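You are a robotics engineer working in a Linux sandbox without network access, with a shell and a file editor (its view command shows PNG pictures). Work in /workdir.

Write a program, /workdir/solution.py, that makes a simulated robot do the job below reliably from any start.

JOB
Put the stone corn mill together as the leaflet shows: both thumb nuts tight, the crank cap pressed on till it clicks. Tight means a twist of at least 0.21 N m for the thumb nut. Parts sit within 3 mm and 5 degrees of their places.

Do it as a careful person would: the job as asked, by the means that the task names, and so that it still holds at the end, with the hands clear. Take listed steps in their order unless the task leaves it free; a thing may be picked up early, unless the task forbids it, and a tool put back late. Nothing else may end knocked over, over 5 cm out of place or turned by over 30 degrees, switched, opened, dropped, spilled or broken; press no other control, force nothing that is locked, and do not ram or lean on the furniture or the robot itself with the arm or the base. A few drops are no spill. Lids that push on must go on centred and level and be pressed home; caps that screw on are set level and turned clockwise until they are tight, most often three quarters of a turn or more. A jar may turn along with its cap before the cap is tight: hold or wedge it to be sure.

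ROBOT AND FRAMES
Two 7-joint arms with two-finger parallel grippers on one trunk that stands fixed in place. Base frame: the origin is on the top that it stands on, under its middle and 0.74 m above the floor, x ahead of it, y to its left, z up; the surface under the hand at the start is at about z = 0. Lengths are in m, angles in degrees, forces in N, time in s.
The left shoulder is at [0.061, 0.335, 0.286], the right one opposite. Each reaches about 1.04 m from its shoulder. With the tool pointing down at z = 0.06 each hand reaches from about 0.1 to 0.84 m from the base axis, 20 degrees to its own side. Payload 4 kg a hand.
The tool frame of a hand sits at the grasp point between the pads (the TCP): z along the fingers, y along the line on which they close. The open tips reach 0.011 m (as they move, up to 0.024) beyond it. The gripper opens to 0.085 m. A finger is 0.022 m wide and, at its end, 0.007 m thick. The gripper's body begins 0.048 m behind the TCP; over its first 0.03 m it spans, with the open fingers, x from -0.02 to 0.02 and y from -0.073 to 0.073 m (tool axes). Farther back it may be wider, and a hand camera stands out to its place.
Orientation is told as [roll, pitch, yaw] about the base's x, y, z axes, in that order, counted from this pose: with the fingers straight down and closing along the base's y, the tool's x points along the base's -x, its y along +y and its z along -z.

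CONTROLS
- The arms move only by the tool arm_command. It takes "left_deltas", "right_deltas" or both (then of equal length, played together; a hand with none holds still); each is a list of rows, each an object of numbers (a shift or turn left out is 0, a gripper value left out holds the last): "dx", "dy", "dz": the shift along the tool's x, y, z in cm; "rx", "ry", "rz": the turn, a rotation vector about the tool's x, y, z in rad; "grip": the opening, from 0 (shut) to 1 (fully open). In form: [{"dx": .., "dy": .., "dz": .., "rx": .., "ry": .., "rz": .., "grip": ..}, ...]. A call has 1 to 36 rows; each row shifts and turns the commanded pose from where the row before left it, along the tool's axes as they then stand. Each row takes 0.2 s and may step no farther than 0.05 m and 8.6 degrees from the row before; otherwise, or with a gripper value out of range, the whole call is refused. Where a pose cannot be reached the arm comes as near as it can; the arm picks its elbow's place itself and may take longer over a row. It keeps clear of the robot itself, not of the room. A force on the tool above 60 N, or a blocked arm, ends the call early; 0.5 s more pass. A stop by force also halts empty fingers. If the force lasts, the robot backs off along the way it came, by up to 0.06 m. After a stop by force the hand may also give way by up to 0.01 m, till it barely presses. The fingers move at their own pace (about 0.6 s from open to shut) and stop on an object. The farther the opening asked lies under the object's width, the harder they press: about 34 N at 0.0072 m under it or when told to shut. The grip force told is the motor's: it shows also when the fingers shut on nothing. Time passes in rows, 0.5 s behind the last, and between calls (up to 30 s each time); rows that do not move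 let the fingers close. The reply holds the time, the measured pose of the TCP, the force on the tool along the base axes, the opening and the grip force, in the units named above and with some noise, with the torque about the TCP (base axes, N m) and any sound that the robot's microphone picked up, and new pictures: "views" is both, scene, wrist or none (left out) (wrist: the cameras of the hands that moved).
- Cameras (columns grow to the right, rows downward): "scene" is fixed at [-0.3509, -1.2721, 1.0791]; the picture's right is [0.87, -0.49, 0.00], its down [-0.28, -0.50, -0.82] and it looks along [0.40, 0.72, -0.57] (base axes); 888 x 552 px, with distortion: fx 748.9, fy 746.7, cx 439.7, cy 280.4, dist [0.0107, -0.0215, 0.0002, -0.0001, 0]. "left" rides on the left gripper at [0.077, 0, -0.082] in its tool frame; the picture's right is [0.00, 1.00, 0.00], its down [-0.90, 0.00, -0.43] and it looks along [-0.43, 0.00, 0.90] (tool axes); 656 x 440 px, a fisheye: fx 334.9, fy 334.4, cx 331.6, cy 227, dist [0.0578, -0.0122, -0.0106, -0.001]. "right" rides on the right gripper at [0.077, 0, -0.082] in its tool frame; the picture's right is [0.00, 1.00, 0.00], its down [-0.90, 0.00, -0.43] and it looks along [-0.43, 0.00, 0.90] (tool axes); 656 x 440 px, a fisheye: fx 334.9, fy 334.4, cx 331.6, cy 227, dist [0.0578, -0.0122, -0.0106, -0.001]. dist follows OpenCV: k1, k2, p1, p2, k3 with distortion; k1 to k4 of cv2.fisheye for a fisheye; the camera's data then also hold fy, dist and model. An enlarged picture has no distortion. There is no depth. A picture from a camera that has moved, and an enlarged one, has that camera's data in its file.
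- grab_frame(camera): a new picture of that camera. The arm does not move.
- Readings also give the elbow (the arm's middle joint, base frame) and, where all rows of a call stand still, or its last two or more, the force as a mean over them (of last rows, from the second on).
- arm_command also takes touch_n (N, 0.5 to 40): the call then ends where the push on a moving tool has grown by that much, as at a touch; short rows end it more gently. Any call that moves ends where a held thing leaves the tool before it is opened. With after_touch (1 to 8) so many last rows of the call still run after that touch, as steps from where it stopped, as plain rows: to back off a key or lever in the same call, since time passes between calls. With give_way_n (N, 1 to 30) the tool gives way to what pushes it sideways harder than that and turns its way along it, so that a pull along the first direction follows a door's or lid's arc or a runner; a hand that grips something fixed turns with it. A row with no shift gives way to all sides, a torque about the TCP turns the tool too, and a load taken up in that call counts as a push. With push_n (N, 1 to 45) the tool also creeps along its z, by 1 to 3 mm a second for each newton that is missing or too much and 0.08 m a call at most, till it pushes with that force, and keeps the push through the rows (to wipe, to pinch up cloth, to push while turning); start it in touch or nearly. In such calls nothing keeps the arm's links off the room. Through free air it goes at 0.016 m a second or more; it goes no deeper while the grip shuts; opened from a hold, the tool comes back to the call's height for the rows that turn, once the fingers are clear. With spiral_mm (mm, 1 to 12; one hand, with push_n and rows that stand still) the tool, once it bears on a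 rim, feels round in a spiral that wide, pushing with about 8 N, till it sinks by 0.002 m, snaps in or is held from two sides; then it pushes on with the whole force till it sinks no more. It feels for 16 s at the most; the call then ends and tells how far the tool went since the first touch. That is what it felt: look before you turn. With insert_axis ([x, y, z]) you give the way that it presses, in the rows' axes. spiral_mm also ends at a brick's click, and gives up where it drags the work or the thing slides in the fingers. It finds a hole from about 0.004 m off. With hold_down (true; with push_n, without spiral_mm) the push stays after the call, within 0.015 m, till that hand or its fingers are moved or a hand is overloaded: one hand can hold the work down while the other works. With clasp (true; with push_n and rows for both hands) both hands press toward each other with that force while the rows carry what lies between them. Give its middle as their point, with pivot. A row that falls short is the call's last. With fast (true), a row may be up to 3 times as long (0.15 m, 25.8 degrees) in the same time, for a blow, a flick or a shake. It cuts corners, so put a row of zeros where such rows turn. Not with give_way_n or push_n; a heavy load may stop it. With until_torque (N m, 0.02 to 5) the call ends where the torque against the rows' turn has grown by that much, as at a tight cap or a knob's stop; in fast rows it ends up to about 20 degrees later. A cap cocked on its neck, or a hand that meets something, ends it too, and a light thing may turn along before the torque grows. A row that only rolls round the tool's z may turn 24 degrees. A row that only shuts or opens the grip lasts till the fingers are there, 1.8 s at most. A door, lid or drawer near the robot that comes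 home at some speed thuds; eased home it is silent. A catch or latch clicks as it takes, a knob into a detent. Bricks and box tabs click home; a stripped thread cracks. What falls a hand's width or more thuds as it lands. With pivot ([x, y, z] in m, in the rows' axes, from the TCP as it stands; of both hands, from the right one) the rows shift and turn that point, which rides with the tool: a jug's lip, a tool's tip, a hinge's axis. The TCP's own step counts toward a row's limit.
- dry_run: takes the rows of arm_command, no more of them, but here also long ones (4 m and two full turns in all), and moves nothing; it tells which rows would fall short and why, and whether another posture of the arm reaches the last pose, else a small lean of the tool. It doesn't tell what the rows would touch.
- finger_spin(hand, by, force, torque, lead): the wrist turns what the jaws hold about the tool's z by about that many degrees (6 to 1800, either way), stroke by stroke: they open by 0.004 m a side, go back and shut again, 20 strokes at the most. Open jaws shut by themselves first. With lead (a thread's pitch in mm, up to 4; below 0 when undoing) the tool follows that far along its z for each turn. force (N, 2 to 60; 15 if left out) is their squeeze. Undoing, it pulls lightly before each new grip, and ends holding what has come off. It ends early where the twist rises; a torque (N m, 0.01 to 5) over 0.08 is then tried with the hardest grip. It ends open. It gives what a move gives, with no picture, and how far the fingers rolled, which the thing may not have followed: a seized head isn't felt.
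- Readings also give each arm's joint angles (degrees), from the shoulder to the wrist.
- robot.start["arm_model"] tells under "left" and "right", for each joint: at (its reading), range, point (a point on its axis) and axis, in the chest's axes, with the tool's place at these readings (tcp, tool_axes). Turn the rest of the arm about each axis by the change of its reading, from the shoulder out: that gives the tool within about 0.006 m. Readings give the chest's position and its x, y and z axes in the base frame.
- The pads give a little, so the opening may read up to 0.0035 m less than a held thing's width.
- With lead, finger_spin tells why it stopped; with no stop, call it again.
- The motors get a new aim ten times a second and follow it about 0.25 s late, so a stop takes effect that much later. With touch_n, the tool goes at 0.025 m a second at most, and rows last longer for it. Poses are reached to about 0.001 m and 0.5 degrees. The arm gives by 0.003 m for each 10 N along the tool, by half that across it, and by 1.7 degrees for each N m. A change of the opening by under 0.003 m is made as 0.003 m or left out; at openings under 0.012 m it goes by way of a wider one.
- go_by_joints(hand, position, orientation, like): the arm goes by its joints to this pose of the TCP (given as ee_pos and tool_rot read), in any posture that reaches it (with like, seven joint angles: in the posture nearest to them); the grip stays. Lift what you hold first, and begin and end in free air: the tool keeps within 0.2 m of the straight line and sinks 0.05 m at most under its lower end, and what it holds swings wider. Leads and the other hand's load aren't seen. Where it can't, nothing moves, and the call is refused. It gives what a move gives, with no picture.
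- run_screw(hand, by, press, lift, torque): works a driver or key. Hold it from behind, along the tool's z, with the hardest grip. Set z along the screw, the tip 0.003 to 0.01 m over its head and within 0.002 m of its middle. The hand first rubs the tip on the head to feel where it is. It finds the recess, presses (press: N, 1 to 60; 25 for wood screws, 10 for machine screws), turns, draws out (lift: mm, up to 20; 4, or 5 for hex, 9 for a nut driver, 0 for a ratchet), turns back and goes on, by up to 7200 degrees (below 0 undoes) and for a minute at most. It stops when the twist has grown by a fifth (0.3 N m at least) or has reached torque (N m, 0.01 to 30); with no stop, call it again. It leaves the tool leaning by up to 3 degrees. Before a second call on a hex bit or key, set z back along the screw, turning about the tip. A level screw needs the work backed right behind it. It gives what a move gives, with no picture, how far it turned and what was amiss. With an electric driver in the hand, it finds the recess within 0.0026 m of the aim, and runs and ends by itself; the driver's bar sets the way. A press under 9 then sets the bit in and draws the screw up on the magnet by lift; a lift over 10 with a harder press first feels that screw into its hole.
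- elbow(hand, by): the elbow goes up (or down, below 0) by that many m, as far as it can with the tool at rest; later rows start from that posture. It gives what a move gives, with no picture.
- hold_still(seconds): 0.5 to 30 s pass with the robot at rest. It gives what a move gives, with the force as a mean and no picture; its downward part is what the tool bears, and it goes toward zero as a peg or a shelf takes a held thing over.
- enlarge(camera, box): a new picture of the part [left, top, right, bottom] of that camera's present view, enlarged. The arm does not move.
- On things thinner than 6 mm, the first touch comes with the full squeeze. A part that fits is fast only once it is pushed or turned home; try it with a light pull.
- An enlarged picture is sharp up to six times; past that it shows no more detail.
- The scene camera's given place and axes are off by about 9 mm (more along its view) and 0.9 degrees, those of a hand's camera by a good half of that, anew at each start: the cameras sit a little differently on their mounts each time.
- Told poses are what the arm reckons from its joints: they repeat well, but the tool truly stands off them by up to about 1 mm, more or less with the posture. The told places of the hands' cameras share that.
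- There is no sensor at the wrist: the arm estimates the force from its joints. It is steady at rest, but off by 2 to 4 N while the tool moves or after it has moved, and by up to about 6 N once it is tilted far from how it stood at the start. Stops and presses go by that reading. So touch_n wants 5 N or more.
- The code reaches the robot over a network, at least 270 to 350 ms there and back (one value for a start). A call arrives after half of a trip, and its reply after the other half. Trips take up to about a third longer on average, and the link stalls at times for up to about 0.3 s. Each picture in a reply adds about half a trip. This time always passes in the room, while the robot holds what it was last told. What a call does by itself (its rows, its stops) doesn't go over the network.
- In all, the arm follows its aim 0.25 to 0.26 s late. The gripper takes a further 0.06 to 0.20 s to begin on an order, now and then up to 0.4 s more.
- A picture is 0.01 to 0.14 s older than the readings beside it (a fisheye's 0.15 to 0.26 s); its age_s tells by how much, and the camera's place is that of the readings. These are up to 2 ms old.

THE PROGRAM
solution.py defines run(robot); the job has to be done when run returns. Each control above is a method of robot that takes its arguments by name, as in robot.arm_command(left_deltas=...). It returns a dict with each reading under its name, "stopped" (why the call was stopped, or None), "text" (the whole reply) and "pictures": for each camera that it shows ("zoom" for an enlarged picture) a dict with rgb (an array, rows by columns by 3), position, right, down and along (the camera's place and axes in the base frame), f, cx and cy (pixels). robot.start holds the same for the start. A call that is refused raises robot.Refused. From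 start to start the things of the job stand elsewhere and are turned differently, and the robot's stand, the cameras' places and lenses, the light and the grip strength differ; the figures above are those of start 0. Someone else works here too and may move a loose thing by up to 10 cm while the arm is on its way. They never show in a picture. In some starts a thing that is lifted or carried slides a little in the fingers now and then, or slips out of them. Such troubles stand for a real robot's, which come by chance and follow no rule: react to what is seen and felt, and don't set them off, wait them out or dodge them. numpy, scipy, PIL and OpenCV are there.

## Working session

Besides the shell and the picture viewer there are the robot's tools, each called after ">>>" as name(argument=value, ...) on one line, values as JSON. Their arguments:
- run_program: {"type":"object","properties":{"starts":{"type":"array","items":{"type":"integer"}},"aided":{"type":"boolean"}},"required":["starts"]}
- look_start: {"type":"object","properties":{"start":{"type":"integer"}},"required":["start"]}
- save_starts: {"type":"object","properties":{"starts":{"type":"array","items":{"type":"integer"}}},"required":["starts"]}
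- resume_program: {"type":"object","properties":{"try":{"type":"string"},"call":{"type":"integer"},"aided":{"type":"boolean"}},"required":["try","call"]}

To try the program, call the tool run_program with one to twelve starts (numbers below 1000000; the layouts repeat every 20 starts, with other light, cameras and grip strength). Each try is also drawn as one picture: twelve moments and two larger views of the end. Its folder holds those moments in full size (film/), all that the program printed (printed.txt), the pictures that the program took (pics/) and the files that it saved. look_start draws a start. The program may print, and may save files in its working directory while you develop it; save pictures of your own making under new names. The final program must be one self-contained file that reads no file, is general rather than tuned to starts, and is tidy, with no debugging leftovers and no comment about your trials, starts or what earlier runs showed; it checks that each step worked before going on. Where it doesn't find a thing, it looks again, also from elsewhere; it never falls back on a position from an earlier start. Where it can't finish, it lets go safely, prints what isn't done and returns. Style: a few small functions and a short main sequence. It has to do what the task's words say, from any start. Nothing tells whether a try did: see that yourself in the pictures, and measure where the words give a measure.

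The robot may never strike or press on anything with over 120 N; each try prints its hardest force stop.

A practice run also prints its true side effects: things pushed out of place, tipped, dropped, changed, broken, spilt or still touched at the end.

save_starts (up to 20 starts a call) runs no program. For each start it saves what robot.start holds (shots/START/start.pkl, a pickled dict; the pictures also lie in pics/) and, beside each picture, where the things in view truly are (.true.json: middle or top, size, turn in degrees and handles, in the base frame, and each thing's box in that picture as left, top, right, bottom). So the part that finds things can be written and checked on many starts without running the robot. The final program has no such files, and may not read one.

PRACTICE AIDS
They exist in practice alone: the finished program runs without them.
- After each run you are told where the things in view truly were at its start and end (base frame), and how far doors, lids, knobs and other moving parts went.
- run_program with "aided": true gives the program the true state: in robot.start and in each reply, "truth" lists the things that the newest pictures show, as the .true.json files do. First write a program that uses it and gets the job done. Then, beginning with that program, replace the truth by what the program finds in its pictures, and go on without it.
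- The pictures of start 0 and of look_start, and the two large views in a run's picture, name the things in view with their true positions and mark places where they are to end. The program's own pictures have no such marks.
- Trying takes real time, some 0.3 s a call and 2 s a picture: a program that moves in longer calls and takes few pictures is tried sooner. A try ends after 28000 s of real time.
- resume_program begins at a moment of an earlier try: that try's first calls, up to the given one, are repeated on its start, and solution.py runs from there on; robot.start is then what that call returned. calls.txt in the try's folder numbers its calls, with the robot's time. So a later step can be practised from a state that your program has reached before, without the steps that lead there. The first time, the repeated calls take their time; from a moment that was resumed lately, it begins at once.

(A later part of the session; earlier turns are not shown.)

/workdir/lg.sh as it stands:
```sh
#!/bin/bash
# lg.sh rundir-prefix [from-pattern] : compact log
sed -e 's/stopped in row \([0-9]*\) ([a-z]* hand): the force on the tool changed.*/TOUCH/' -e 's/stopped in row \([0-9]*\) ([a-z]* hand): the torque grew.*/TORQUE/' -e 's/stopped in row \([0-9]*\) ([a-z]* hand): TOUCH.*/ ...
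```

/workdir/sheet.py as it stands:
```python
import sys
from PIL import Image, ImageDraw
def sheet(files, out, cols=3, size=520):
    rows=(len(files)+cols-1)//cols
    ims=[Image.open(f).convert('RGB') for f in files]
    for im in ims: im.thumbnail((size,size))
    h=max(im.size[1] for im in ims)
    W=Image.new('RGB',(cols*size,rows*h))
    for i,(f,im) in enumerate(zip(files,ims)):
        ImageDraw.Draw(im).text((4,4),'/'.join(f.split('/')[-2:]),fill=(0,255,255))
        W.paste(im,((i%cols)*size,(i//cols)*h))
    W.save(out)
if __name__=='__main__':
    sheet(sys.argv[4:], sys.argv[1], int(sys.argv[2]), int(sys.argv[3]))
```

>>> run_program(starts=[41,43,53,62,65,68,77,79], aided=true)

```text
start 41: the program ran to its end; ended at 1682 s after 620 calls; force stops 0; side effects: none; picture: runs/015_start41/film.png
truly, at the start (base frame, m): masa pan middle [0.42, 0.276, 0.027], turned -126.0 degrees; mill spindle middle [0.432, 0.075, 0.097], turned -90.0 degrees; lower millstone middle [0.227, 0.225, 0.029], turned -90.0 degrees; upper millstone middle [0.227, 0.09, 0.03], turned -90.0 degrees; feed worm middle [0.475, -0.173, 0.041], turned 57.0 degrees; spacer sleeve middle [0.323, -0.343, 0.03], turned -155.0 degrees; spacer sleeve middle [0.173, -0.242, 0.03], turned -36.0 degrees; mill hopper middle [0.412, -0.352, 0.035], turned -90.0 degrees; mill crank middle [0.282, -0.347, 0.034], turned -90.0 degrees; thumb nut middle [0.214, -0.254, 0.021], turned -92.0 degrees; thumb nut middle [0.324, -0.409, 0.021], turned -74.0 degrees; crank cap middle [0.208, 0.007, 0.02], turned -153.0 degrees; mill leaflet middle [0.613, -0.081, 0.133], turned -90.0 degrees; mill foot middle [0.322, -0.09, 0.078], turned -90.0 degrees; white parts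 board middle [0.322, -0.09, 0.024], turned -90.0 degrees; red salsa jar middle [0.202, -0.585, 0.036], turned -100.0 degrees
truly, at the end (base frame, m): masa pan middle [0.323, -0.091, 0.045], turned -170.0 degrees; mill spindle middle [0.322, -0.09, 0.115], turned -64.0 degrees; lower millstone middle [0.322, -0.09, 0.083], turned -29.0 degrees; upper millstone middle [0.322, -0.09, 0.104], turned 38.0 degrees; feed worm middle [0.322, -0.09, 0.129], turned 93.0 degrees; spacer sleeve middle [0.322, -0.186, 0.104], turned -127.0 degrees; spacer sleeve middle [0.323, 0.006, 0.104], turned -51.0 degrees; mill hopper middle [0.322, -0.09, 0.145], turned 90.0 degrees; mill crank middle [0.282, -0.345, 0.034], turned -90.0 degrees; thumb nut middle [0.322, -0.186, 0.136], turned -151.0 degrees; thumb nut middle [0.322, 0.006, 0.136], turned -22.0 degrees; crank cap middle [0.208, 0.007, 0.02], turned -153.0 degrees; red salsa jar middle [0.202, -0.585, 0.036], turned -100.0 degrees; green salsa jar middle [0.222, -0.675, 0.036], turned -98.0 degrees; masa flour box middle [0.242, -0.78, 0.038], turned -7.0 degrees
the spindle does not go down
the part slipped out of the fingers
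the part slipped out of the fingers
the crank does not go down
the left arm did not get where it was to go
the left arm did not get where it was to go
the left arm did not get where it was to go
the left arm did not get where it was to go
gave up on the crank
not fitted: crank, cap

start 43: the program ran to its end; ended at 1324 s after 489 calls; force stops 0; side effects: none; picture: runs/015_start43/film.png
truly, at the start (base frame, m): masa pan middle [0.389, 0.376, 0.027], turned -82.0 degrees; mill spindle middle [0.432, 0.175, 0.097], turned -90.0 degrees; lower millstone middle [0.196, 0.322, 0.029], turned -62.0 degrees; upper millstone middle [0.227, 0.19, 0.03], turned -90.0 degrees; feed worm middle [0.324, 0.187, 0.041], turned 70.0 degrees; spacer sleeve middle [0.182, 0.049, 0.03], turned -7.0 degrees; spacer sleeve middle [0.191, -0.102, 0.03], turned 103.0 degrees; mill hopper middle [0.412, -0.252, 0.035], turned -90.0 degrees; mill crank middle [0.238, -0.259, 0.034], turned -170.0 degrees; thumb nut middle [0.292, -0.355, 0.021], turned -92.0 degrees; thumb nut middle [0.215, -0.357, 0.021], turned 82.0 degrees; crank cap middle [0.207, -0.002, 0.02], turned -109.0 degrees; mill leaflet middle [0.612, -0.078, 0.133], turned -87.0 degrees; mill foot middle [0.322, 0.01, 0.078], turned -90.0 degrees; white parts board middle [0.322, 0.01, 0.024], turned -90.0 degrees
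truly, at the end (base frame, m): masa pan middle [0.322, 0.01, 0.045], turned -146.0 degrees; mill spindle middle [0.322, 0.01, 0.115], turned -89.0 degrees; lower millstone middle [0.323, 0.01, 0.083], turned -21.0 degrees; upper millstone middle [0.323, 0.01, 0.104], turned -30.0 degrees; feed worm middle [0.323, 0.01, 0.129], turned 55.0 degrees; spacer sleeve middle [0.322, -0.086, 0.104], turned -37.0 degrees; spacer sleeve middle [0.323, 0.106, 0.104], turned 116.0 degrees; mill hopper middle [0.323, 0.01, 0.145], turned -90.0 degrees; mill crank middle [0.28, 0.009, 0.193], turned -179.0 degrees; thumb nut middle [0.322, -0.086, 0.136], turned -53.0 degrees; thumb nut middle [0.322, 0.106, 0.136], turned -173.0 degrees; crank cap middle [0.322, 0.009, 0.197], turned -33.0 degrees; red salsa jar middle [0.202, -0.485, 0.036], turned -100.0 degrees; green salsa jar middle [0.222, -0.575, 0.036], turned -98.0 degrees; masa flour box middle [0.242, -0.68, 0.038], turned -7.0 degrees
the part slipped out of the fingers
the part slipped out of the fingers
the part slipped out of the fingers
the mill is assembled

start 53: the program ran to its end; ended at 1083 s after 395 calls; force stops 0; side effects: none; picture: runs/015_start53/film.png
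truly, at the start (base frame, m): masa pan middle [0.459, 0.404, 0.027], turned -88.0 degrees; mill spindle middle [0.432, 0.225, 0.097], turned -90.0 degrees; lower millstone middle [0.281, 0.424, 0.029], turned -74.0 degrees; upper millstone middle [0.259, 0.265, 0.03], turned -178.0 degrees; feed worm middle [0.454, 0.134, 0.041], turned -87.0 degrees; spacer sleeve middle [0.329, -0.257, 0.03], turned -90.0 degrees; spacer sleeve middle [0.202, -0.046, 0.03], turned 169.0 degrees; mill hopper middle [0.412, -0.202, 0.035], turned -90.0 degrees; mill crank middle [0.185, -0.291, 0.034], turned 28.0 degrees; thumb nut middle [0.262, -0.124, 0.021], turned 106.0 degrees; thumb nut middle [0.21, -0.142, 0.021], turned 173.0 degrees; crank cap middle [0.198, 0.013, 0.02], turned -38.0 degrees; mill foot middle [0.322, 0.06, 0.078], turned -90.0 degrees; white parts board middle [0.322, 0.06, 0.024], turned -90.0 degrees; mill leaflet middle [0.599, 0.06, 0.133], turned -90.0 degrees
truly, at the end (base frame, m): masa pan middle [0.322, 0.061, 0.045], turned -159.0 degrees; mill spindle middle [0.322, 0.06, 0.115], turned -90.0 degrees; lower millstone middle [0.323, 0.06, 0.083], turned -69.0 degrees; upper millstone middle [0.322, 0.059, 0.104], turned -134.0 degrees; feed worm middle [0.323, 0.059, 0.129], turned -87.0 degrees; spacer sleeve middle [0.323, -0.036, 0.104], turned -74.0 degrees; spacer sleeve middle [0.322, 0.156, 0.104], turned -145.0 degrees; mill hopper middle [0.322, 0.061, 0.145], turned -90.0 degrees; mill crank middle [0.279, 0.059, 0.193], turned -180.0 degrees; thumb nut middle [0.322, -0.036, 0.136], turned 84.0 degrees; thumb nut middle [0.322, 0.156, 0.136], turned -119.0 degrees; crank cap middle [0.322, 0.059, 0.197], turned 7.0 degrees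; green salsa jar middle [0.222, -0.525, 0.036], turned -98.0 degrees; red salsa jar middle [0.202, -0.435, 0.036], turned -100.0 degrees; masa flour box middle [0.242, -0.63, 0.038], turned -7.0 degrees; mill leaflet middle [0.599, 0.06, 0.133], turned -90.0 degrees
the crank is not where it was
the mill is assembled

start 62: the program ran to its end; ended at 1086 s after 411 calls; force stops 0; side effects: none; picture: runs/015_start62/film.png
truly, at the start (base frame, m): masa pan middle [0.469, 0.311, 0.027], turned -137.0 degrees; mill spindle middle [0.482, 0.125, 0.097], turned -90.0 degrees; lower millstone middle [0.278, 0.312, 0.029], turned -173.0 degrees; upper millstone middle [0.277, 0.14, 0.03], turned -90.0 degrees; feed worm middle [0.372, -0.199, 0.041], turned -10.0 degrees; spacer sleeve middle [0.291, -0.309, 0.03], turned 37.0 degrees; spacer sleeve middle [0.453, -0.262, 0.03], turned -4.0 degrees; mill hopper middle [0.493, -0.357, 0.035], turned 0.0 degrees; mill crank middle [0.262, -0.382, 0.034], turned -149.0 degrees; thumb nut middle [0.254, -0.05, 0.021], turned -77.0 degrees; thumb nut middle [0.267, -0.161, 0.021], turned 177.0 degrees; crank cap middle [0.223, -0.138, 0.02], turned 92.0 degrees; mill foot middle [0.372, -0.04, 0.078], turned -90.0 degrees; mill leaflet middle [0.676, -0.061, 0.133], turned -89.0 degrees; white parts board middle [0.372, -0.04, 0.024], turned -90.0 degrees
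truly, at the end (base frame, m): masa pan middle [0.372, -0.04, 0.045], turned 179.0 degrees; mill spindle middle [0.372, -0.04, 0.115], turned -88.0 degrees; lower millstone middle [0.373, -0.04, 0.083], turned -143.0 degrees; upper millstone middle [0.374, -0.039, 0.104], turned -60.0 degrees; feed worm middle [0.373, -0.04, 0.129], turned 4.0 degrees; spacer sleeve middle [0.372, -0.135, 0.104], turned 68.0 degrees; spacer sleeve middle [0.372, 0.056, 0.104], turned 85.0 degrees; mill hopper middle [0.372, -0.04, 0.145], turned 90.0 degrees; mill crank middle [0.33, -0.041, 0.193], turned -178.0 degrees; thumb nut middle [0.372, -0.136, 0.136], turned -26.0 degrees; thumb nut middle [0.372, 0.056, 0.136], turned 155.0 degrees; crank cap middle [0.372, -0.039, 0.197], turned 123.0 degrees; red salsa jar middle [0.252, -0.535, 0.036], turned -100.0 degrees; green salsa jar middle [0.272, -0.625, 0.036], turned -98.0 degrees; masa flour box middle [0.292, -0.73, 0.038], turned -7.0 degrees
the mill is assembled

start 65: the program ran to its end; ended at 1282 s after 491 calls; force stops 0; side effects: none; picture: runs/015_start65/film.png
truly, at the start (base frame, m): masa pan middle [0.509, 0.295, 0.027], turned 109.0 degrees; mill spindle middle [0.482, 0.125, 0.097], turned -90.0 degrees; lower millstone middle [0.269, 0.309, 0.029], turned 14.0 degrees; upper millstone middle [0.277, 0.14, 0.03], turned -90.0 degrees; feed worm middle [0.51, -0.022, 0.041], turned 129.0 degrees; spacer sleeve middle [0.251, -0.407, 0.03], turned 176.0 degrees; spacer sleeve middle [0.232, -0.236, 0.03], turned -15.0 degrees; mill hopper middle [0.485, -0.366, 0.035], turned -151.0 degrees; mill crank middle [0.332, -0.297, 0.034], turned -90.0 degrees; thumb nut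 middle [0.276, -0.329, 0.021], turned -138.0 degrees; thumb nut middle [0.31, -0.391, 0.021], turned -16.0 degrees; crank cap middle [0.257, 0.03, 0.02], turned -41.0 degrees; mill foot middle [0.372, -0.04, 0.078], turned -90.0 degrees; mill leaflet middle [0.662, -0.04, 0.133], turned -90.0 degrees; white parts board middle [0.372, -0.04, 0.024], turned -90.0 degrees; red salsa jar middle [0.252, -0.535, 0.036], turned -100.0 degrees
truly, at the end (base frame, m): masa pan middle [0.372, -0.041, 0.045], turned 30.0 degrees; mill spindle middle [0.373, -0.04, 0.115], turned -87.0 degrees; lower millstone middle [0.373, -0.04, 0.083], turned 39.0 degrees; upper millstone middle [0.372, -0.041, 0.104], turned -60.0 degrees; feed worm middle [0.373, -0.041, 0.129], turned 128.0 degrees; spacer sleeve middle [0.372, 0.056, 0.104], turned -20.0 degrees; spacer sleeve middle [0.372, -0.136, 0.104], turned -15.0 degrees; mill hopper middle [0.372, -0.04, 0.145], turned -90.0 degrees; mill crank middle [0.332, -0.297, 0.034], turned -90.0 degrees; thumb nut middle [0.276, -0.329, 0.021], turned -138.0 degrees; thumb nut middle [0.372, 0.056, 0.136], turned -5.0 degrees; crank cap middle [0.257, 0.03, 0.02], turned -41.0 degrees; red salsa jar middle [0.252, -0.535, 0.036], turned -100.0 degrees; green salsa jar middle [0.272, -0.625, 0.036], turned -98.0 degrees; masa flour box middle [0.292, -0.73, 0.038], turned -7.0 degrees
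the left arm did not get where it was to go
the left arm did not get where it was to go
the thumb nut does not get tight
the left arm did not get where it was to go
the left arm did not get where it was to go
gave up on the thumb nut
not fitted: thumb nut, thumb nut, crank, cap

start 68: the program ran to its end; ended at 1144 s after 413 calls; force stops 0; side effects: none; picture: runs/015_start68/film.png
truly, at the start (base frame, m): masa pan middle [0.381, 0.248, 0.027], turned -85.0 degrees; mill spindle middle [0.432, 0.075, 0.097], turned -90.0 degrees; lower millstone middle [0.21, 0.271, 0.029], turned -108.0 degrees; upper millstone middle [0.179, 0.028, 0.03], turned -174.0 degrees; feed worm middle [0.432, -0.162, 0.041], turned -30.0 degrees; spacer sleeve middle [0.186, -0.09, 0.03], turned -15.0 degrees; spacer sleeve middle [0.256, -0.36, 0.03], turned -43.0 degrees; mill hopper middle [0.412, -0.352, 0.035], turned -90.0 degrees; mill crank middle [0.274, -0.445, 0.034], turned 147.0 degrees; thumb nut middle [0.319, -0.313, 0.021], turned 99.0 degrees; thumb nut middle [0.178, -0.414, 0.021], turned 47.0 degrees; crank cap middle [0.203, -0.236, 0.02], turned -118.0 degrees; masa flour box middle [0.242, -0.78, 0.038], turned -7.0 degrees; green salsa jar middle [0.222, -0.675, 0.036], turned -98.0 degrees; black bean box middle [0.247, -0.885, 0.033], turned -5.0 degrees; red salsa jar middle [0.202, -0.585, 0.036], turned -100.0 degrees
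truly, at the end (base frame, m): masa pan middle [0.322, -0.09, 0.045], turned -130.0 degrees; mill spindle middle [0.322, -0.09, 0.115], turned -89.0 degrees; lower millstone middle [0.323, -0.09, 0.083], turned -48.0 degrees; upper millstone middle [0.322, -0.09, 0.104], turned 21.0 degrees; feed worm middle [0.323, -0.091, 0.129], turned -1.0 degrees; spacer sleeve middle [0.322, 0.005, 0.104], turned -17.0 degrees; spacer sleeve middle [0.322, -0.186, 0.104], turned 0.0 degrees; mill hopper middle [0.321, -0.09, 0.145], turned 90.0 degrees; mill crank middle [0.279, -0.091, 0.193], turned -179.0 degrees; thumb nut middle [0.322, 0.006, 0.136], turned 135.0 degrees; thumb nut middle [0.322, -0.186, 0.136], turned 157.0 degrees; crank cap middle [0.322, -0.09, 0.197], turned -57.0 degrees; red salsa jar middle [0.202, -0.585, 0.036], turned -100.0 degrees; green salsa jar middle [0.222, -0.675, 0.036], turned -98.0 degrees; masa flour box middle [0.242, -0.78, 0.038], turned -7.0 degrees
the mill is assembled

start 77: the program ran to its end; ended at 460 s after 187 calls; force stops 0; side effects: none; picture: runs/015_start77/film.png
truly, at the start (base frame, m): masa pan middle [0.469, 0.212, 0.027], turned 127.0 degrees; mill spindle middle [0.482, 0.025, 0.097], turned -90.0 degrees; lower millstone middle [0.268, 0.204, 0.029], turned 6.0 degrees; upper millstone middle [0.247, 0.045, 0.03], turned 171.0 degrees; feed worm middle [0.383, 0.055, 0.041], turned 4.0 degrees; spacer sleeve middle [0.299, -0.501, 0.03], turned 70.0 degrees; spacer sleeve middle [0.232, -0.19, 0.03], turned 137.0 degrees; mill hopper middle [0.444, -0.448, 0.035], turned 85.0 degrees; mill crank middle [0.332, -0.397, 0.034], turned -90.0 degrees; thumb nut middle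 [0.266, -0.097, 0.021], turned 122.0 degrees; thumb nut middle [0.231, -0.488, 0.021], turned -123.0 degrees; crank cap middle [0.254, -0.44, 0.02], turned -133.0 degrees; mill leaflet middle [0.667, -0.2, 0.133], turned -87.0 degrees; mill foot middle [0.372, -0.14, 0.078], turned -90.0 degrees; white parts board middle [0.372, -0.14, 0.024], turned -90.0 degrees
truly, at the end (base frame, m): masa pan middle [0.372, -0.141, 0.045], turned 81.0 degrees; mill spindle middle [0.373, -0.14, 0.115], turned -90.0 degrees; lower millstone middle [0.373, -0.14, 0.083], turned 51.0 degrees; upper millstone middle [0.372, -0.139, 0.104], turned -39.0 degrees; feed worm middle [0.374, -0.14, 0.129], turned 4.0 degrees; spacer sleeve middle [0.355, -0.488, 0.03], turned 125.0 degrees; spacer sleeve middle [0.372, -0.044, 0.104], turned 167.0 degrees; mill hopper middle [0.444, -0.448, 0.035], turned 85.0 degrees; mill crank middle [0.332, -0.397, 0.034], turned -90.0 degrees; thumb nut middle [0.266, -0.097, 0.021], turned 122.0 degrees; thumb nut middle [0.231, -0.488, 0.021], turned -123.0 degrees; crank cap middle [0.254, -0.44, 0.02], turned -133.0 degrees; red salsa jar middle [0.252, -0.635, 0.036], turned -100.0 degrees; green salsa jar middle [0.272, -0.725, 0.036], turned -98.0 degrees; masa flour box middle [0.292, -0.83, 0.038], turned -7.0 degrees
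the sleeve is not where it was
the left arm did not get where it was to go
the left arm did not get where it was to go
the left arm did not get where it was to go
the left arm did not get where it was to go
gave up on the sleeve
not fitted: sleeve, hopper, thumb nut, thumb nut, crank, cap

start 79: the program did not end by itself; ended at 122 s after 55 calls; force stops 0; side effects: none; picture: runs/015_start79/film.png
truly, at the start (base frame, m): masa pan middle [0.436, 0.467, 0.027], turned -90.0 degrees; mill spindle middle [0.482, 0.275, 0.097], turned -90.0 degrees; lower millstone middle [0.258, 0.454, 0.029], turned 51.0 degrees; upper millstone middle [0.277, 0.29, 0.03], turned -90.0 degrees; feed worm middle [0.535, 0.25, 0.041], turned 66.0 degrees; spacer sleeve middle [0.31, -0.259, 0.03], turned 86.0 degrees; spacer sleeve middle [0.27, 0.079, 0.03], turned -180.0 degrees; mill hopper middle [0.462, -0.152, 0.035], turned -90.0 degrees; mill crank middle [0.33, -0.146, 0.034], turned -161.0 degrees; thumb nut middle [0.313, -0.048, 0.021], turned -21.0 degrees; thumb nut middle [0.24, -0.001, 0.021], turned 56.0 degrees; crank cap middle [0.231, 0.116, 0.02], turned 11.0 degrees; mill foot middle [0.372, 0.11, 0.078], turned -90.0 degrees; white parts board middle [0.372, 0.11, 0.024], turned -90.0 degrees; mill leaflet middle [0.669, 0.127, 0.133], turned -88.0 degrees
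truly, at the end (base frame, m): masa pan middle [0.436, 0.467, 0.027], turned -90.0 degrees; mill spindle middle [0.482, 0.275, 0.097], turned -90.0 degrees; lower millstone middle [0.258, 0.454, 0.029], turned 51.0 degrees; upper millstone middle [0.277, 0.29, 0.03], turned -90.0 degrees; feed worm middle [0.535, 0.25, 0.041], turned 66.0 degrees; spacer sleeve middle [0.31, -0.259, 0.03], turned 86.0 degrees; spacer sleeve middle [0.27, 0.079, 0.03], turned -180.0 degrees; mill hopper middle [0.462, -0.152, 0.035], turned -90.0 degrees; mill crank middle [0.33, -0.146, 0.034], turned -161.0 degrees; thumb nut middle [0.313, -0.048, 0.021], turned -21.0 degrees; thumb nut middle [0.24, -0.001, 0.021], turned 56.0 degrees; crank cap middle [0.231, 0.116, 0.02], turned 11.0 degrees; red salsa jar middle [0.252, -0.385, 0.036], turned -100.0 degrees; green salsa jar middle [0.272, -0.475, 0.036], turned -98.0 degrees; mill foot middle [0.372, 0.11, 0.078], turned -90.0 degrees; white parts board middle [0.372, 0.11, 0.024], turned -90.0 degrees
```

```bash
cd /workdir; cat runs/015_start79/printed.txt | tail -5; tail -5 runs/015_start79/log.txt | cut -c1-200; for s in 41 43 53 65 77; do echo == $s; grep -B1 -A1 PRINT runs/015_start$s/log.txt | sed -e 's/, /,/g' -e 's/the commanded pose is now the measured one//' | grep -v "^--" | cut -c1-210; done
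```

```text
#54 t122 r  p[360.8, -230.3, 291.5] d[-0.7, -0.3, -0.5] F[1, 0, 0] w85.2 ey-0.45 q[1, 4, -18, 106, 1, 71, -20]  
    found 0.69 0.08 [278.0, 290.0] 12.0 0.0
    found 0.59 0.31 [438.0, 468.0] 12.0 0.0
    found 0.52 0.15 [464.0, -150.0] 12.0 90.0
    found 0.54 0.27 [260.0, 454.0] 12.0 0.0
== 41
    (o104) [true-seen [1.0,0.7,-18.1] tilt 1 yaw -73]    in hand 0.44 [0.41,0.21,0.68] [-0.6,1.11,0.44]
PRINT the spindle does not go down
NOW mill spindle [0.321,-0.089,0.14] yaw -73.0 tilt 1
#159 t439 l  p[241.9,203.6,278.9] d[-88.3,286.2,0.9] F[2,-1,3] w0.0 ey0.38 q[25,16,1,104,-7,94,-11] stopped in row 9 (left hand): the held thing left the tool;  {'heard': 'thud'}
PRINT the part slipped out of the fingers
NOW lower millstone [0.225,0.229,0.029] yaw -84.0 tilt 0
#292 t784 l  p[214.8,-252.8,62.3] d[0.2,0.2,0.8] F[1,0,1] w0.0 ey0.10 q[70,54,-10,68,10,59,-66] stopped in row 3 (left hand): the held thing left the tool;  
PRINT the part slipped out of the fingers
NOW thumb nut [0.215,-0.253,0.021] yaw -87.0 tilt 0
    (o500) [true-seen [-3.2,0.3,2.0] tilt 3 yaw -178]    in hand 0.71 [0.03,-0.0,0.29] [0.03,-0.91,-0.03]
PRINT the crank does not go down
NOW mill crank [0.279,-0.089,0.229] yaw -178.0 tilt 3
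#533 t1486 l  p[288.6,-265.8,340.8] d[6.6,36.2,230.8] F[0,0,3] w36.3 ey0.09 q[69,59,-9,4,9,117,15]  
PRINT the left arm did not get where it was to go
NOW mill crank [0.282,-0.345,0.034] yaw -90.0 tilt 0
#561 t1550 l  p[291.5,-263.9,339.5] d[7.5,40.1,229.5] F[0,0,4] w36.6 ey0.09 q[67,58,-22,8,20,115,14]  
PRINT the left arm did not get where it was to go
NOW mill crank [0.282,-0.345,0.034] yaw -90.0 tilt 0
#587 t1610 l  p[291.4,-264.6,339.4] d[7.4,37.4,229.4] F[0,0,2] w36.3 ey0.09 q[68,59,-13,4,12,117,15]  
PRINT the left arm did not get where it was to go
NOW mill crank [0.282,-0.345,0.034] yaw -90.0 tilt 0
#613 t1668 l  p[291.6,-264.8,339.4] d[7.6,37.2,229.4] F[0,-1,1] w36.3 ey0.09 q[68,59,-5,3,5,118,15]  
PRINT the left arm did not get where it was to go
PRINT gave up on the crank
#614 t1670 l {'grip': 48.3} p[292.5,-265.4,338.8] d[0.9,-0.6,-0.6] F[-1,0,1] w48.5 ey0.09 q[68,59,-5,4,5,117,15]  
#619 t1681 l  p[400.0,275.5,340.0] d[0.0,0.1,0.0] F[1,0,1] w48.5 ey0.41 q[26,4,18,96,-1,80,-7]  
PRINT not fitted: crank,cap
END masa pan [0.323,-0.091,0.045] yaw -170.0 tilt 0
== 43
#63 t174 l  p[388.0,376.0,220.5] d[66.6,365.7,99.9] F[0,0,1] w0.0 ey0.33 q[-3,9,6,114,-1,57,-6] stopped in row 7 (left hand): the held thing left the tool;  {'heard': 'thud'}
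PRINT the part slipped out of the fingers
NOW masa pan [0.388,0.376,0.027] yaw -85.0 tilt 0
#139 t366 l  p[233.2,189.7,170.5] d[-92.6,174.5,-105.1] F[0,1,1] w5.6 ey0.27 q[22,21,-1,118,-12,68,-16] stopped in row 4 (left hand): the held thing left the tool;  
PRINT the part slipped out of the fingers
NOW lower millstone [0.323,0.01,0.083] yaw -21.0 tilt 0
#257 t662 r  p[361.7,-288.6,61.3] d[-0.3,0.1,-0.3] F[0,-1,0] w0.0 ey-0.37 q[-8,28,-20,131,24,24,-17] stopped in row 3 (right hand): the held thing left the tool;  
PRINT the part slipped out of the fingers
NOW thumb nut [0.292,-0.355,0.021] yaw -92.0 tilt 0
#488 t1324 l  p[399.8,325.6,339.3] d[-0.2,0.6,-0.7] F[-1,0,-1] w46.5 ey0.32 q[2,4,2,96,0,80,0]  
PRINT the mill is assembled
END masa pan [0.322,0.01,0.045] yaw -146.0 tilt 0
== 53
    (o318) [true-seen [0.1,-0.9,-0.0] tilt 0 yaw 28]    locate 0.27 [-5.31,0.32] -0.35
PRINT the crank is not where it was
NOW mill crank [0.185,-0.291,0.034] yaw 28.0 tilt 0
#394 t1083 l  p[399.0,350.4,339.7] d[-1.0,0.4,-0.3] F[1,0,0] w45.6 ey0.27 q[2,4,6,96,0,80,4]  
PRINT the mill is assembled
END masa pan [0.322,0.061,0.045] yaw -159.0 tilt 0
== 65
#184 t467 l  p[288.0,-270.0,339.4] d[12.0,58.0,235.6] F[1,0,0] w38.9 ey0.03 q[69,60,-23,2,23,118,-29]  
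PRINT the left arm did not get where it was to go
NOW thumb nut [0.276,-0.329,0.021] yaw -138.0 tilt 0
#210 t532 l  p[288.7,-269.7,338.1] d[12.7,58.3,234.3] F[0,1,-1] w39.2 ey0.03 q[69,60,-24,2,24,118,-29]  
PRINT the left arm did not get where it was to go
NOW thumb nut [0.276,-0.329,0.021] yaw -138.0 tilt 0
#369 t961 r {'grip': 0.0} p[371.7,55.9,154.2] d[-0.4,-0.3,0.6] F[0,-4,1] w26.9 ey-0.17 q[29,39,-37,88,26,61,69]  
PRINT the thumb nut does not get tight
NOW thumb nut [0.276,-0.329,0.021] yaw -138.0 tilt 0
#426 t1113 l  p[286.3,-270.0,339.4] d[10.3,58.0,235.6] F[0,1,0] w39.5 ey0.03 q[69,60,-29,2,29,118,-29]  
PRINT the left arm did not get where it was to go
NOW thumb nut [0.276,-0.329,0.021] yaw -138.0 tilt 0
#485 t1269 l  p[286.2,-270.1,338.3] d[10.2,57.9,234.5] F[3,1,-1] w39.5 ey0.03 q[69,60,-27,3,26,117,-29]  
PRINT the left arm did not get where it was to go
PRINT gave up on the thumb nut
#486 t1271 l {'grip': 51.5} p[285.8,-270.3,338.2] d[-0.4,-0.2,-0.1] F[2,1,-2] w51.5 ey0.03 q[69,60,-27,3,26,117,-29]  
#490 t1281 l  p[401.4,299.6,339.2] d[1.4,-0.5,-0.8] F[2,1,-1] w51.5 ey0.38 q[-7,5,-13,96,1,80,-6]  
PRINT not fitted: thumb nut,thumb nut,crank,cap
END masa pan [0.372,-0.041,0.045] yaw 30.0 tilt 0
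== 77
    (o152) [true-seen [67.3,14.0,0.0] tilt 0 yaw 125]    locate 0.1 [-12.29,-1.95] 0.0
PRINT the sleeve is not where it was
NOW spacer sleeve [0.355,-0.488,0.03] yaw 125.0 tilt 0
#160 t423 l  p[373.5,-225.0,340.1] d[1.3,10.7,90.1] F[-2,1,0] w85.2 ey0.16 q[60,59,-13,4,12,117,-1]  
PRINT the left arm did not get where it was to go
NOW spacer sleeve [0.355,-0.488,0.03] yaw 125.0 tilt 0
#167 t431 l  p[373.4,-225.9,339.2] d[1.2,9.8,89.2] F[-2,1,1] w85.2 ey0.16 q[60,59,-13,3,12,118,-1]  
PRINT the left arm did not get where it was to go
NOW spacer sleeve [0.355,-0.488,0.03] yaw 125.0 tilt 0
#174 t440 l  p[373.4,-225.8,339.1] d[1.2,9.9,89.1] F[-2,1,1] w85.2 ey0.16 q[60,59,-13,3,12,118,-1]  
PRINT the left arm did not get where it was to go
NOW spacer sleeve [0.355,-0.488,0.03] yaw 125.0 tilt 0
#181 t448 l  p[373.4,-225.9,339.1] d[1.2,9.8,89.1] F[-2,1,1] w85.2 ey0.16 q[60,59,-13,3,12,118,-1]  
PRINT the left arm did not get where it was to go
PRINT gave up on the sleeve
#182 t450 l {'grip': 85.0} p[373.4,-225.9,339.1] d[0.0,0.0,0.0] F[-2,1,1] w85.2 ey0.16 q[60,59,-13,3,12,118,-1]  
#186 t459 l  p[399.1,249.9,339.8] d[-0.9,-0.3,-0.2] F[-1,-2,1] w85.2 ey0.46 q[18,5,5,95,0,79,-13]  
PRINT not fitted: sleeve,hopper,thumb nut,thumb nut,crank,cap
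END masa pan [0.372,-0.141,0.045] yaw 81.0 tilt 0
```

```bash
cd /workdir && W=150 ./lg.sh 015_start41 "===== spindle" | sed -n 1,62p | sed 's/ ey[-0-9.]*//'
```

```text
    ===== spindle
== state 68 after call 68
#69 t188 l  p[400.2,275.9,339.6] d[0.2,0.5,-0.4] F[0,0,1] w64.4  
#70 t190 r {'grip': 24.0} p[398.8,-524.6,340.2] d[-0.8,-0.0,0.1] F[-1,0,-1] w23.7  
#71 t196 r  p[431.2,74.0,235.8] d[-0.7,-0.7,0.4] F[0,0,0] w23.7  
    (o072) [true-seen [0.3,0.2,0.5] tilt 0 yaw -90]    locate 0.73 [-0.21,0.1] -0.53
#73 t198 r  p[431.2,75.5,236.1] d[-0.5,0.7,0.3] F[0,0,0] w23.7  
#74 t202 r {'touch_n': 10} p[431.8,74.8,150.7] d[0.1,-0.0,0.3] F[0,1,-2] w23.7  
#75 t204 r {'grip': 0.0} p[431.9,74.8,150.6] d[0.2,-0.0,0.1] F[0,1,-2] w11.8  
#76 t206 r  p[431.1,75.4,195.8] d[-0.7,0.6,0.3] F[-1,0,-2] w11.8  
#77 t210 r  p[321.3,-90.1,233.4] d[-0.3,-0.3,-1.2] F[0,-1,-2] w11.8  
    (o078) [true-seen [0.3,0.6,-22.6] tilt 0 yaw -89]    in hand 0.46 [0.38,-0.31,0.68] [-0.11,0.36,-0.03]
#79 t212 r  p[321.6,-90.6,208.9] d[-0.0,-0.3,-0.4] F[1,0,-1] w11.8  
#80 t214 r {'touch_n': 7} p[321.8,-90.5,191.5] d[0.2,-0.1,28.0] F[0,-1,-1] w11.8 TOUCH
    above 22.22
    (o081) [true-seen [0.7,0.7,-22.8] tilt 0 yaw -88]    in hand 0.51 [-0.34,-0.09,-1.12] [0.05,-0.53,-0.11]
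#82 t217 r  p[322.1,-89.9,212.0] d[0.3,0.6,-0.2] F[0,-2,-3] w11.8  
    (o083) [true-seen [1.0,0.9,-23.8] tilt 0 yaw -88]    in hand 0.51 [-0.21,-0.02,-0.4] [-0.05,1.11,-0.12]
#84 t219 r  p[322.3,-90.2,207.9] d[0.0,-0.4,0.2] F[1,-2,-3] w11.8  
#85 t221 r {'touch_n': 7} p[322.6,-89.6,191.7] d[0.3,0.4,30.1] F[-1,-2,-1] w11.8 TOUCH
    above 23.96
    (o086) [true-seen [1.7,1.3,-24.8] tilt 1 yaw -88]    in hand 0.54 [-0.63,0.08,-1.29] [-0.12,-0.52,0.22]
#87 t239 r {'push_n': 10,'spiral_mm': 4} p[319.8,-90.2,190.4] d[-2.8,-0.6,-1.3] F[2,-2,5] w11.5  {'the right tool went since the first touch':
    TEXT ['the right tool went since the first touch: [-0.0024,-0.0003,-0.0013]']
#88 t240 r {'touch_n': 7} p[319.7,-90.3,190.3] d[-0.1,-0.1,29.9] F[1,-2,-1] w11.5 TOUCH
    above 23.86
#89 t242 r  p[319.4,-91.0,210.1] d[-0.3,-0.7,-0.3] F[0,-2,-3] w11.5  
    (o090) [true-seen [1.4,1.1,-22.4] tilt 1 yaw -76]    in hand 0.48 [0.71,0.18,1.68] [-0.33,1.41,0.17]
#91 t244 r  p[321.6,-89.3,208.1] d[-0.8,0.3,-0.0] F[0,-2,-2] w11.5  
#92 t247 r {'touch_n': 7} p[322.1,-89.9,190.2] d[-0.0,-0.4,28.0] F[1,-1,-1] w11.5 TOUCH
    above 22.05
    (o093) [true-seen [1.1,0.9,-23.2] tilt 0 yaw -77]    in hand 0.54 [-0.56,0.0,-1.6] [0.1,-0.29,-0.17]
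#94 t265 r {'push_n': 10,'spiral_mm': 4} p[322.3,-88.9,189.2] d[0.2,1.0,-1.0] F[0,-1,3] w11.8  {'the right tool went since the first touch': [
    TEXT ['the right tool went since the first touch: [-0.0001,0.0005,-0.0012]']
#95 t266 r {'touch_n': 7} p[322.3,-89.3,189.1] d[0.0,-0.4,28.6] F[0,-1,-2] w11.8 TOUCH
    above 22.57
#96 t268 r  p[321.8,-90.2,210.3] d[-0.5,-0.9,-0.2] F[0,-2,-3] w11.8  
    (o097) [true-seen [-0.2,-0.6,-19.1] tilt 0 yaw -72]    in hand 0.52 [1.25,-0.06,3.15] [-0.23,2.32,-0.12]
#98 t270 r  p[322.1,-89.7,209.9] d[-0.5,-0.1,0.2] F[0,0,-3] w11.8  
#99 t273 r {'touch_n': 7} p[322.3,-89.7,189.0] d[-0.1,-0.1,25.4] F[1,-1,-1] w11.8 TOUCH
    above 19.29
    (o100) [true-seen [1.3,0.9,-19.7] tilt 0 yaw -76]    in hand 0.49 [-0.0,-0.06,-0.92] [0.27,-1.03,-0.49]
#101 t291 r {'push_n': 10,'spiral_mm': 4} p[320.9,-88.3,187.9] d[-1.4,1.4,-1.1] F[1,-2,5] w11.8  {'the right tool went since the first touch':
    TEXT ['the right tool went since the first touch: [-0.0011,0.0015,-0.0011]']
#102 t293 r {'touch_n': 7} p[320.8,-88.4,187.8] d[-0.1,-0.1,25.0] F[1,-1,-1] w11.8 TOUCH
    above 19.02
#103 t295 r  p[320.6,-88.7,213.1] d[-0.2,-0.3,0.3] F[1,-1,-3] w11.8  
    (o104) [true-seen [1.0,0.7,-18.1] tilt 1 yaw -73]    in hand 0.44 [0.41,0.21,0.68] [-0.6,1.11,0.44]
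PRINT the spindle does not go down
NOW mill spindle [0.321,-0.089,0.14] yaw -73.0 tilt 1
    ===== recover spindle
== state 105 after call 105
#106 t298 r  p[321.0,-88.4,258.0] d[0.3,0.1,0.1] F[2,-2,-2] w11.8  
#107 t301 r  p[431.7,74.9,197.7] d[-0.6,-0.2,0.2] F[2,-1,-3] w11.8  
    (o108) [true-seen [-0.3,-0.2,-17.4] tilt 1 yaw -76]    in hand 0.52 [0.12,-0.04,0.3] [-0.04,0.58,0.06]
#109 t303 r  p[431.8,75.1,191.5] d[-0.6,-0.1,-0.3] F[2,0,-3] w11.8  
#110 t306 r {'touch_n': 7} p[432.3,74.9,169.8] d[0.1,-0.2,23.8] F[1,-1,-1] w11.8 TOUCH
    above 18.01
#111 t308 r {'grip': 24.0} p[432.4,75.0,169.8] d[0.1,0.1,0.0] F[0,-1,-1] w24.1  
#112 t309 r  p[432.2,74.4,219.7] d[-0.2,-0.6,-0.1] F[0,-1,-3] w24.1  
#113 t310 l {'grip': 76.4} p[400.2,275.8,339.6] d[0.1,0.2,-0.3] F[0,0,1] w76.2  
#114 t312 l  p[400.2,275.8,339.6] d[0.0,0.0,0.0] F[0,0,1] w76.2  
```

```bash
cd /workdir && W=150 ./lg.sh 015_start65 "^#23[5-9]" | sed 's/ ey[-0-9.]*//' | awk '/PRINT/{exit} 1' | grep -v "grip': 36" | awk 'NR<26 || /twist|stroke|TORQUE/' | cut -c1-130
```

```text
#235 t591 r  p[309.0,-391.9,104.4] d[-1.0,0.1,0.6] F[1,-2,2] w38.9  
    (o236) [true-seen [0.3,0.0,0.5] tilt 0 yaw -16]    locate 0.7 [-0.34,0.98] -0.02
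#237 t593 r  p[308.8,-390.7,104.4] d[-0.9,0.3,0.0] F[1,-1,2] w38.9  
#238 t597 r {'touch_n': 10} p[309.7,-390.9,41.7] d[0.0,0.1,-0.1] F[1,0,0] w38.9  
#239 t598 r {'grip': 0.0} p[309.8,-390.9,41.8] d[0.1,0.1,0.0] F[1,0,1] w27.7  
#240 t600 r  p[309.8,-390.8,61.6] d[0.1,0.2,-0.2] F[-2,0,0] w27.7  
#241 t607 r  p[371.5,56.4,203.9] d[-0.4,0.4,0.1] F[1,0,-1] w27.7  
    (o242) [true-seen [0.6,0.5,0.2] tilt 0 yaw 14]    in hand 0.7 [0.2,-0.16,-0.23] [-0.14,-0.05,0.02]
#243 t609 r  p[370.7,56.0,177.3] d[-1.3,0.3,-0.3] F[0,0,-1] w27.7  
#244 t611 r {'touch_n': 7} p[372.2,56.2,164.2] d[0.6,0.4,13.0] F[-1,0,-2] w27.2 TOUCH
    above 7.14
#245 t615 r {'until_torque': 0.35} p[371.4,56.1,164.0] d[-0.3,0.4,0.1] F[2,2,-4] w26.9  
    stroke 6.79 [0.2,-0.15,0.64]
#247 t622 r  p[371.3,55.3,164.7] d[-0.7,-0.7,0.8] F[0,0,0] w36.1  
#248 t624 r {'grip': 0.0} p[371.9,55.9,164.9] d[0.1,0.1,0.8] F[2,2,-1] w26.9  
#249 t631 r {'until_torque': 0.35} p[372.0,55.6,163.8] d[0.3,-0.1,0.6] F[3,1,3] w26.3  
    stroke 6.17 [0.2,-0.15,0.64]
#251 t639 r  p[371.3,55.3,162.8] d[-0.7,-0.7,-0.4] F[-2,-1,-1] w36.1  
#252 t640 r {'grip': 0.0} p[371.8,56.3,162.8] d[0.0,0.5,-0.3] F[0,1,-1] w26.3  
#253 t646 r {'until_torque': 0.35} p[372.0,55.7,162.2] d[0.3,-0.0,-0.4] F[2,0,0] w26.3  
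    stroke 5.54 [0.2,-0.14,0.64]
#255 t653 r  p[371.2,54.9,162.6] d[-0.8,-1.1,-0.0] F[-2,-2,0] w36.1  
#256 t655 r {'grip': 0.0} p[371.8,55.9,163.1] d[0.1,0.3,0.5] F[0,0,0] w26.3  
#257 t660 r {'until_torque': 0.35} p[371.7,55.7,162.6] d[0.0,-0.0,0.6] F[2,0,0] w26.3  
    stroke 4.92 [0.2,-0.15,0.64]
    stroke 4.29 [0.19,-0.14,0.64]
    stroke 3.67 [0.2,-0.15,0.64]
    stroke 3.04 [0.19,-0.14,0.64]
    stroke 2.42 [0.19,-0.14,0.64]
    stroke 1.79 [0.19,-0.14,0.64]
    stroke 1.17 [0.19,-0.14,0.64]
    stroke 0.54 [0.19,-0.14,0.64]
    stroke -0.08 [0.19,-0.14,0.64]
#293 t794 r {'until_torque': 0.35} p[370.7,55.9,156.3] d[-1.0,0.2,-0.1] F[-2,-4,1] w26.9 TORQUE
    stroke -0.58 [0.21,-0.15,0.64]
    twist 0.15 0.0
    twist 0.22 0.12
    twist 0.03 0.12
    stroke -1.2 [0.19,-0.14,0.64]
    stroke -1.83 [0.19,-0.14,0.64]
#314 t850 r {'until_torque': 0.35} p[371.2,56.5,154.2] d[-0.5,0.8,-0.4] F[1,-2,0] w26.9 TORQUE
    stroke -1.84 [0.29,-0.21,0.61]
    twist 0.12 -0.01
    twist 0.16 0.02
    twist 0.07 0.0
#327 t875 r {'until_torque': 0.35} p[371.4,55.8,154.8] d[-0.3,0.1,0.2] F[-2,0,-1] w27.2 TORQUE
    stroke -2.35 [0.21,-0.15,0.64]
    twist 0.22 0.08
    twist 0.22 0.08
    twist 0.02 0.01
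#340 t903 r {'until_torque': 0.35} p[371.5,55.7,154.5] d[-0.2,-0.0,0.4] F[-2,0,0] w27.2 TORQUE
    stroke -2.75 [0.22,-0.16,0.64]
    twist 0.37 0.17
    twist 0.2 0.13
    twist -0.04 0.03
    stroke -3.38 [0.19,-0.14,0.64]
#357 t942 r {'until_torque': 0.35} p[372.0,55.8,154.8] d[0.3,0.1,1.7] F[0,-3,-3] w27.2 TORQUE
    stroke -3.4 [0.29,-0.21,0.62]
    twist 0.28 0.15
    twist 0.23 0.13
    twist 0.09 0.08
```

```bash
cd /workdir && grep -l finger_spin runs/*/solution.py runs/*/calls.txt *.py 2>/dev/null; grep -h -i "spin\b\|rolled\|finger_spin" runs/0[01]*/printed.txt | cut -c1-420 | head -12; grep -h heard runs/015_start65/log.txt | cut -c1-50,150-260; for s in 41 43 53 62 65 68; do echo $s $(grep -E "twist|stroke" runs/015_start$s/log.txt | awk '$1=="twist"{printf "[%s: %s %s] ", g, $2, $3} $1=="stroke"{g=$2}'); done
```

```text
runs/006_start0/solution.py
runs/007_start0/solution.py
runs/008_start0/solution.py
runs/009_start0/solution.py
runs/010_start0/solution.py
runs/011_start0/solution.py
runs/012_start0/solution.py
runs/013_start21/solution.py
runs/013_start22/solution.py
runs/013_start23/solution.py
runs/013_start24/solution.py
runs/013_start25/solution.py
runs/013_start26/solution.py
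runs/013_start27/solution.py
runs/013_start28/solution.py
runs/013_start29/solution.py
runs/013_start30/solution.py
runs/013_start31/solution.py
runs/013_start33/solution.py
runs/009_start0/calls.txt
#204 t496 r finger_spin{'by': 1800, 'lead': 1.25, 'torque': 0.3} p[372.5, 57.0, 162.0] d[0.1, 0.3, -2.6] F[1, 1, -1] w40.7 q[79, 40, 48, 88, -30, 67, -175]  {'fingers rolled': 840.0, 'strokes': 6}
    TEXT ['fingers rolled: 840.0', 'strokes: 6']
#206 t557 r finger_spin{'by': 1800, 'lead': 1.25, 'torque': 0.3} p[372.4, 56.8, 159.8] d[-0.1, -0.2, -2.2] F[0, 1, -1] w40.7 q[78, 40, 46, 88, -30, 66, -176]  {'fingers rolled': 720.0, 'strokes': 5}
    TEXT ['fingers rolled: 720.0', 'strokes: 5']
41 [0.79: -0.19 -0.16] [0.79: 0.14 0.16] [0.79: 0.01 0.03] [0.47: 0.4 0.04] [0.13: 0.45 0.18] [0.13: 0.4 0.01]
43 [0.36: 0.05 -0.15] [0.36: 0.25 -0.17] [0.46: 0.12 -0.13] [0.46: 0.37 -0.13]
53 [0.6: 0.33 0.08] [0.6: 0.56 0.07] [0.66: 0.5 0.12]
62 [0.49: 0.21 -0.09] [0.49: 0.04 -0.15] [0.49: 0.04 -0.04] [0.48: 0.4 -0.04] [0.72: -0.01 -0.17] [0.72: 0.17 -0.12] [0.72: 0.11 -0.2] [0.64: 0.09 -0.21] [0.64: 0.1 -0.13] [0.64: 0.03 -0.08] [0.28: 0.12 -0.25]
65 [-0.58: 0.15 0.0] [-0.58: 0.22 0.12] [-0.58: 0.03 0.12] [-1.84: 0.12 -0.01] [-1.84: 0.16 0.02] [-1.84: 0.07 0.0] [-2.35: 0.22 0.08] [-2.35: 0.22 0.08] [-2.35: 0.02 0.01] [-2.75: 0.37 0.17] [-2.75: 0.2 0.13] [-2.75: -0.04 0.03] [-3.4: 0.28 0.15] [-3.4: 0.23 0.13] [-3.4: 0.09 0.08]
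68 [0.52: 0.34 -0.15] [0.37: 0.01 -0.12] [0.37: 0.12 -0.08] [0.37: -0.39 -0.16] [0.36: 0.0 -0.11] [0.36: -0.05 -0.04] [0.36: -0.07 -0.06] [0.35: 0.14 -0.11] [0.35: 0.06 -0.11] [0.35: -0.1 -0.04] [0.24: 0.16 -0.07] [0.24: 0.1 -0.1] [0.24: -0.09 -0.16] [0.23: 0.31 -0.18]
```

```bash
cd /workdir && python3 sheet.py v/s5.png 3 600 runs/015_start41/o078.jpg runs/015_start53/o318.jpg runs/015_start65/o236.jpg runs/015_start65/o242.jpg $(ls runs/015_start41/o4[89]*.jpg | head -2); W=150 ./lg.sh 015_start41 "===== crank" | sed -n 1,24p | sed 's/ ey[-0-9.]*//'
```

```text
    ===== crank
== state 464 after call 464
#465 t1308 l {'grip': 36.0} p[322.3,-184.6,204.7] d[-0.2,0.3,0.6] F[0,-1,1] w35.9  
#466 t1312 l  p[283.2,-303.9,110.0] d[-0.8,0.1,0.0] F[-1,0,2] w35.9  
    (o467) [true-seen [-1.0,-1.8,0.0] tilt 0 yaw -90]    locate 0.71 [0.17,-1.31] 0.45
#468 t1314 l  p[283.1,-304.0,110.3] d[0.4,0.2,0.3] F[-1,0,3] w35.9  
#469 t1318 l {'touch_n': 10} p[282.7,-304.4,37.6] d[0.0,-0.2,0.1] F[0,1,1] w35.9  
#470 t1319 l {'grip': 0.0} p[282.7,-304.4,37.8] d[0.0,-0.2,0.3] F[0,1,2] w22.9  
#471 t1320 l  p[282.4,-304.4,57.7] d[-0.3,-0.1,0.1] F[0,-1,-1] w22.9  
#472 t1326 l  p[323.7,-89.0,255.0] d[0.2,0.2,0.2] F[1,0,1] w22.9  
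    (o473) [true-seen [-0.7,-0.1,1.0] tilt 0 yaw 180]    in hand 0.67 [-0.32,-0.04,-0.42] [-0.1,-2.29,0.31]
    (o474) [true-seen [-3.9,-5.9,0.5] tilt 1 yaw -75]    locate 0.07 [4.67,5.12] -0.29
#475 t1328 l  p[324.6,-89.2,228.4] d[0.7,-0.1,0.0] F[-1,1,1] w22.9  
#476 t1331 l {'touch_n': 7} p[324.2,-90.2,213.0] d[0.0,-1.0,19.6] F[-2,0,3] w22.9 TOUCH
    above 13.63
    (o477) [true-seen [-1.0,-0.6,0.4] tilt 2 yaw -180]    in hand 0.7 [-0.03,0.04,-0.02] [-0.03,-0.12,-0.01]
#478 t1333 l  p[324.2,-89.3,232.0] d[0.0,0.9,-0.4] F[-1,0,1] w22.9  
    (o479) [true-seen [-1.0,-0.5,0.5] tilt 2 yaw -180]    in hand 0.8 [-0.03,0.05,-0.04] [-0.11,-0.07,-0.0]
#480 t1335 l  p[323.4,-88.6,227.8] d[-0.5,0.6,-0.5] F[0,1,1] w22.9  
#481 t1338 l {'touch_n': 7} p[323.7,-89.5,213.0] d[-0.1,-0.5,19.3] F[-1,0,2] w22.9 TOUCH
    above 13.69
    (o482) [true-seen [-0.5,-0.7,1.4] tilt 2 yaw 180]    in hand 0.82 [0.05,0.07,0.11] [-0.09,0.08,-0.02]
#483 t1356 l {'push_n': 10,'spiral_mm': 4} p[322.0,-88.5,212.6] d[-1.7,1.0,-0.4] F[0,0,8] w22.9  {'the left tool went since the first touch': [
    TEXT ['the left tool went since the first touch: [-0.0018,0.0008,-0.0001]']
```

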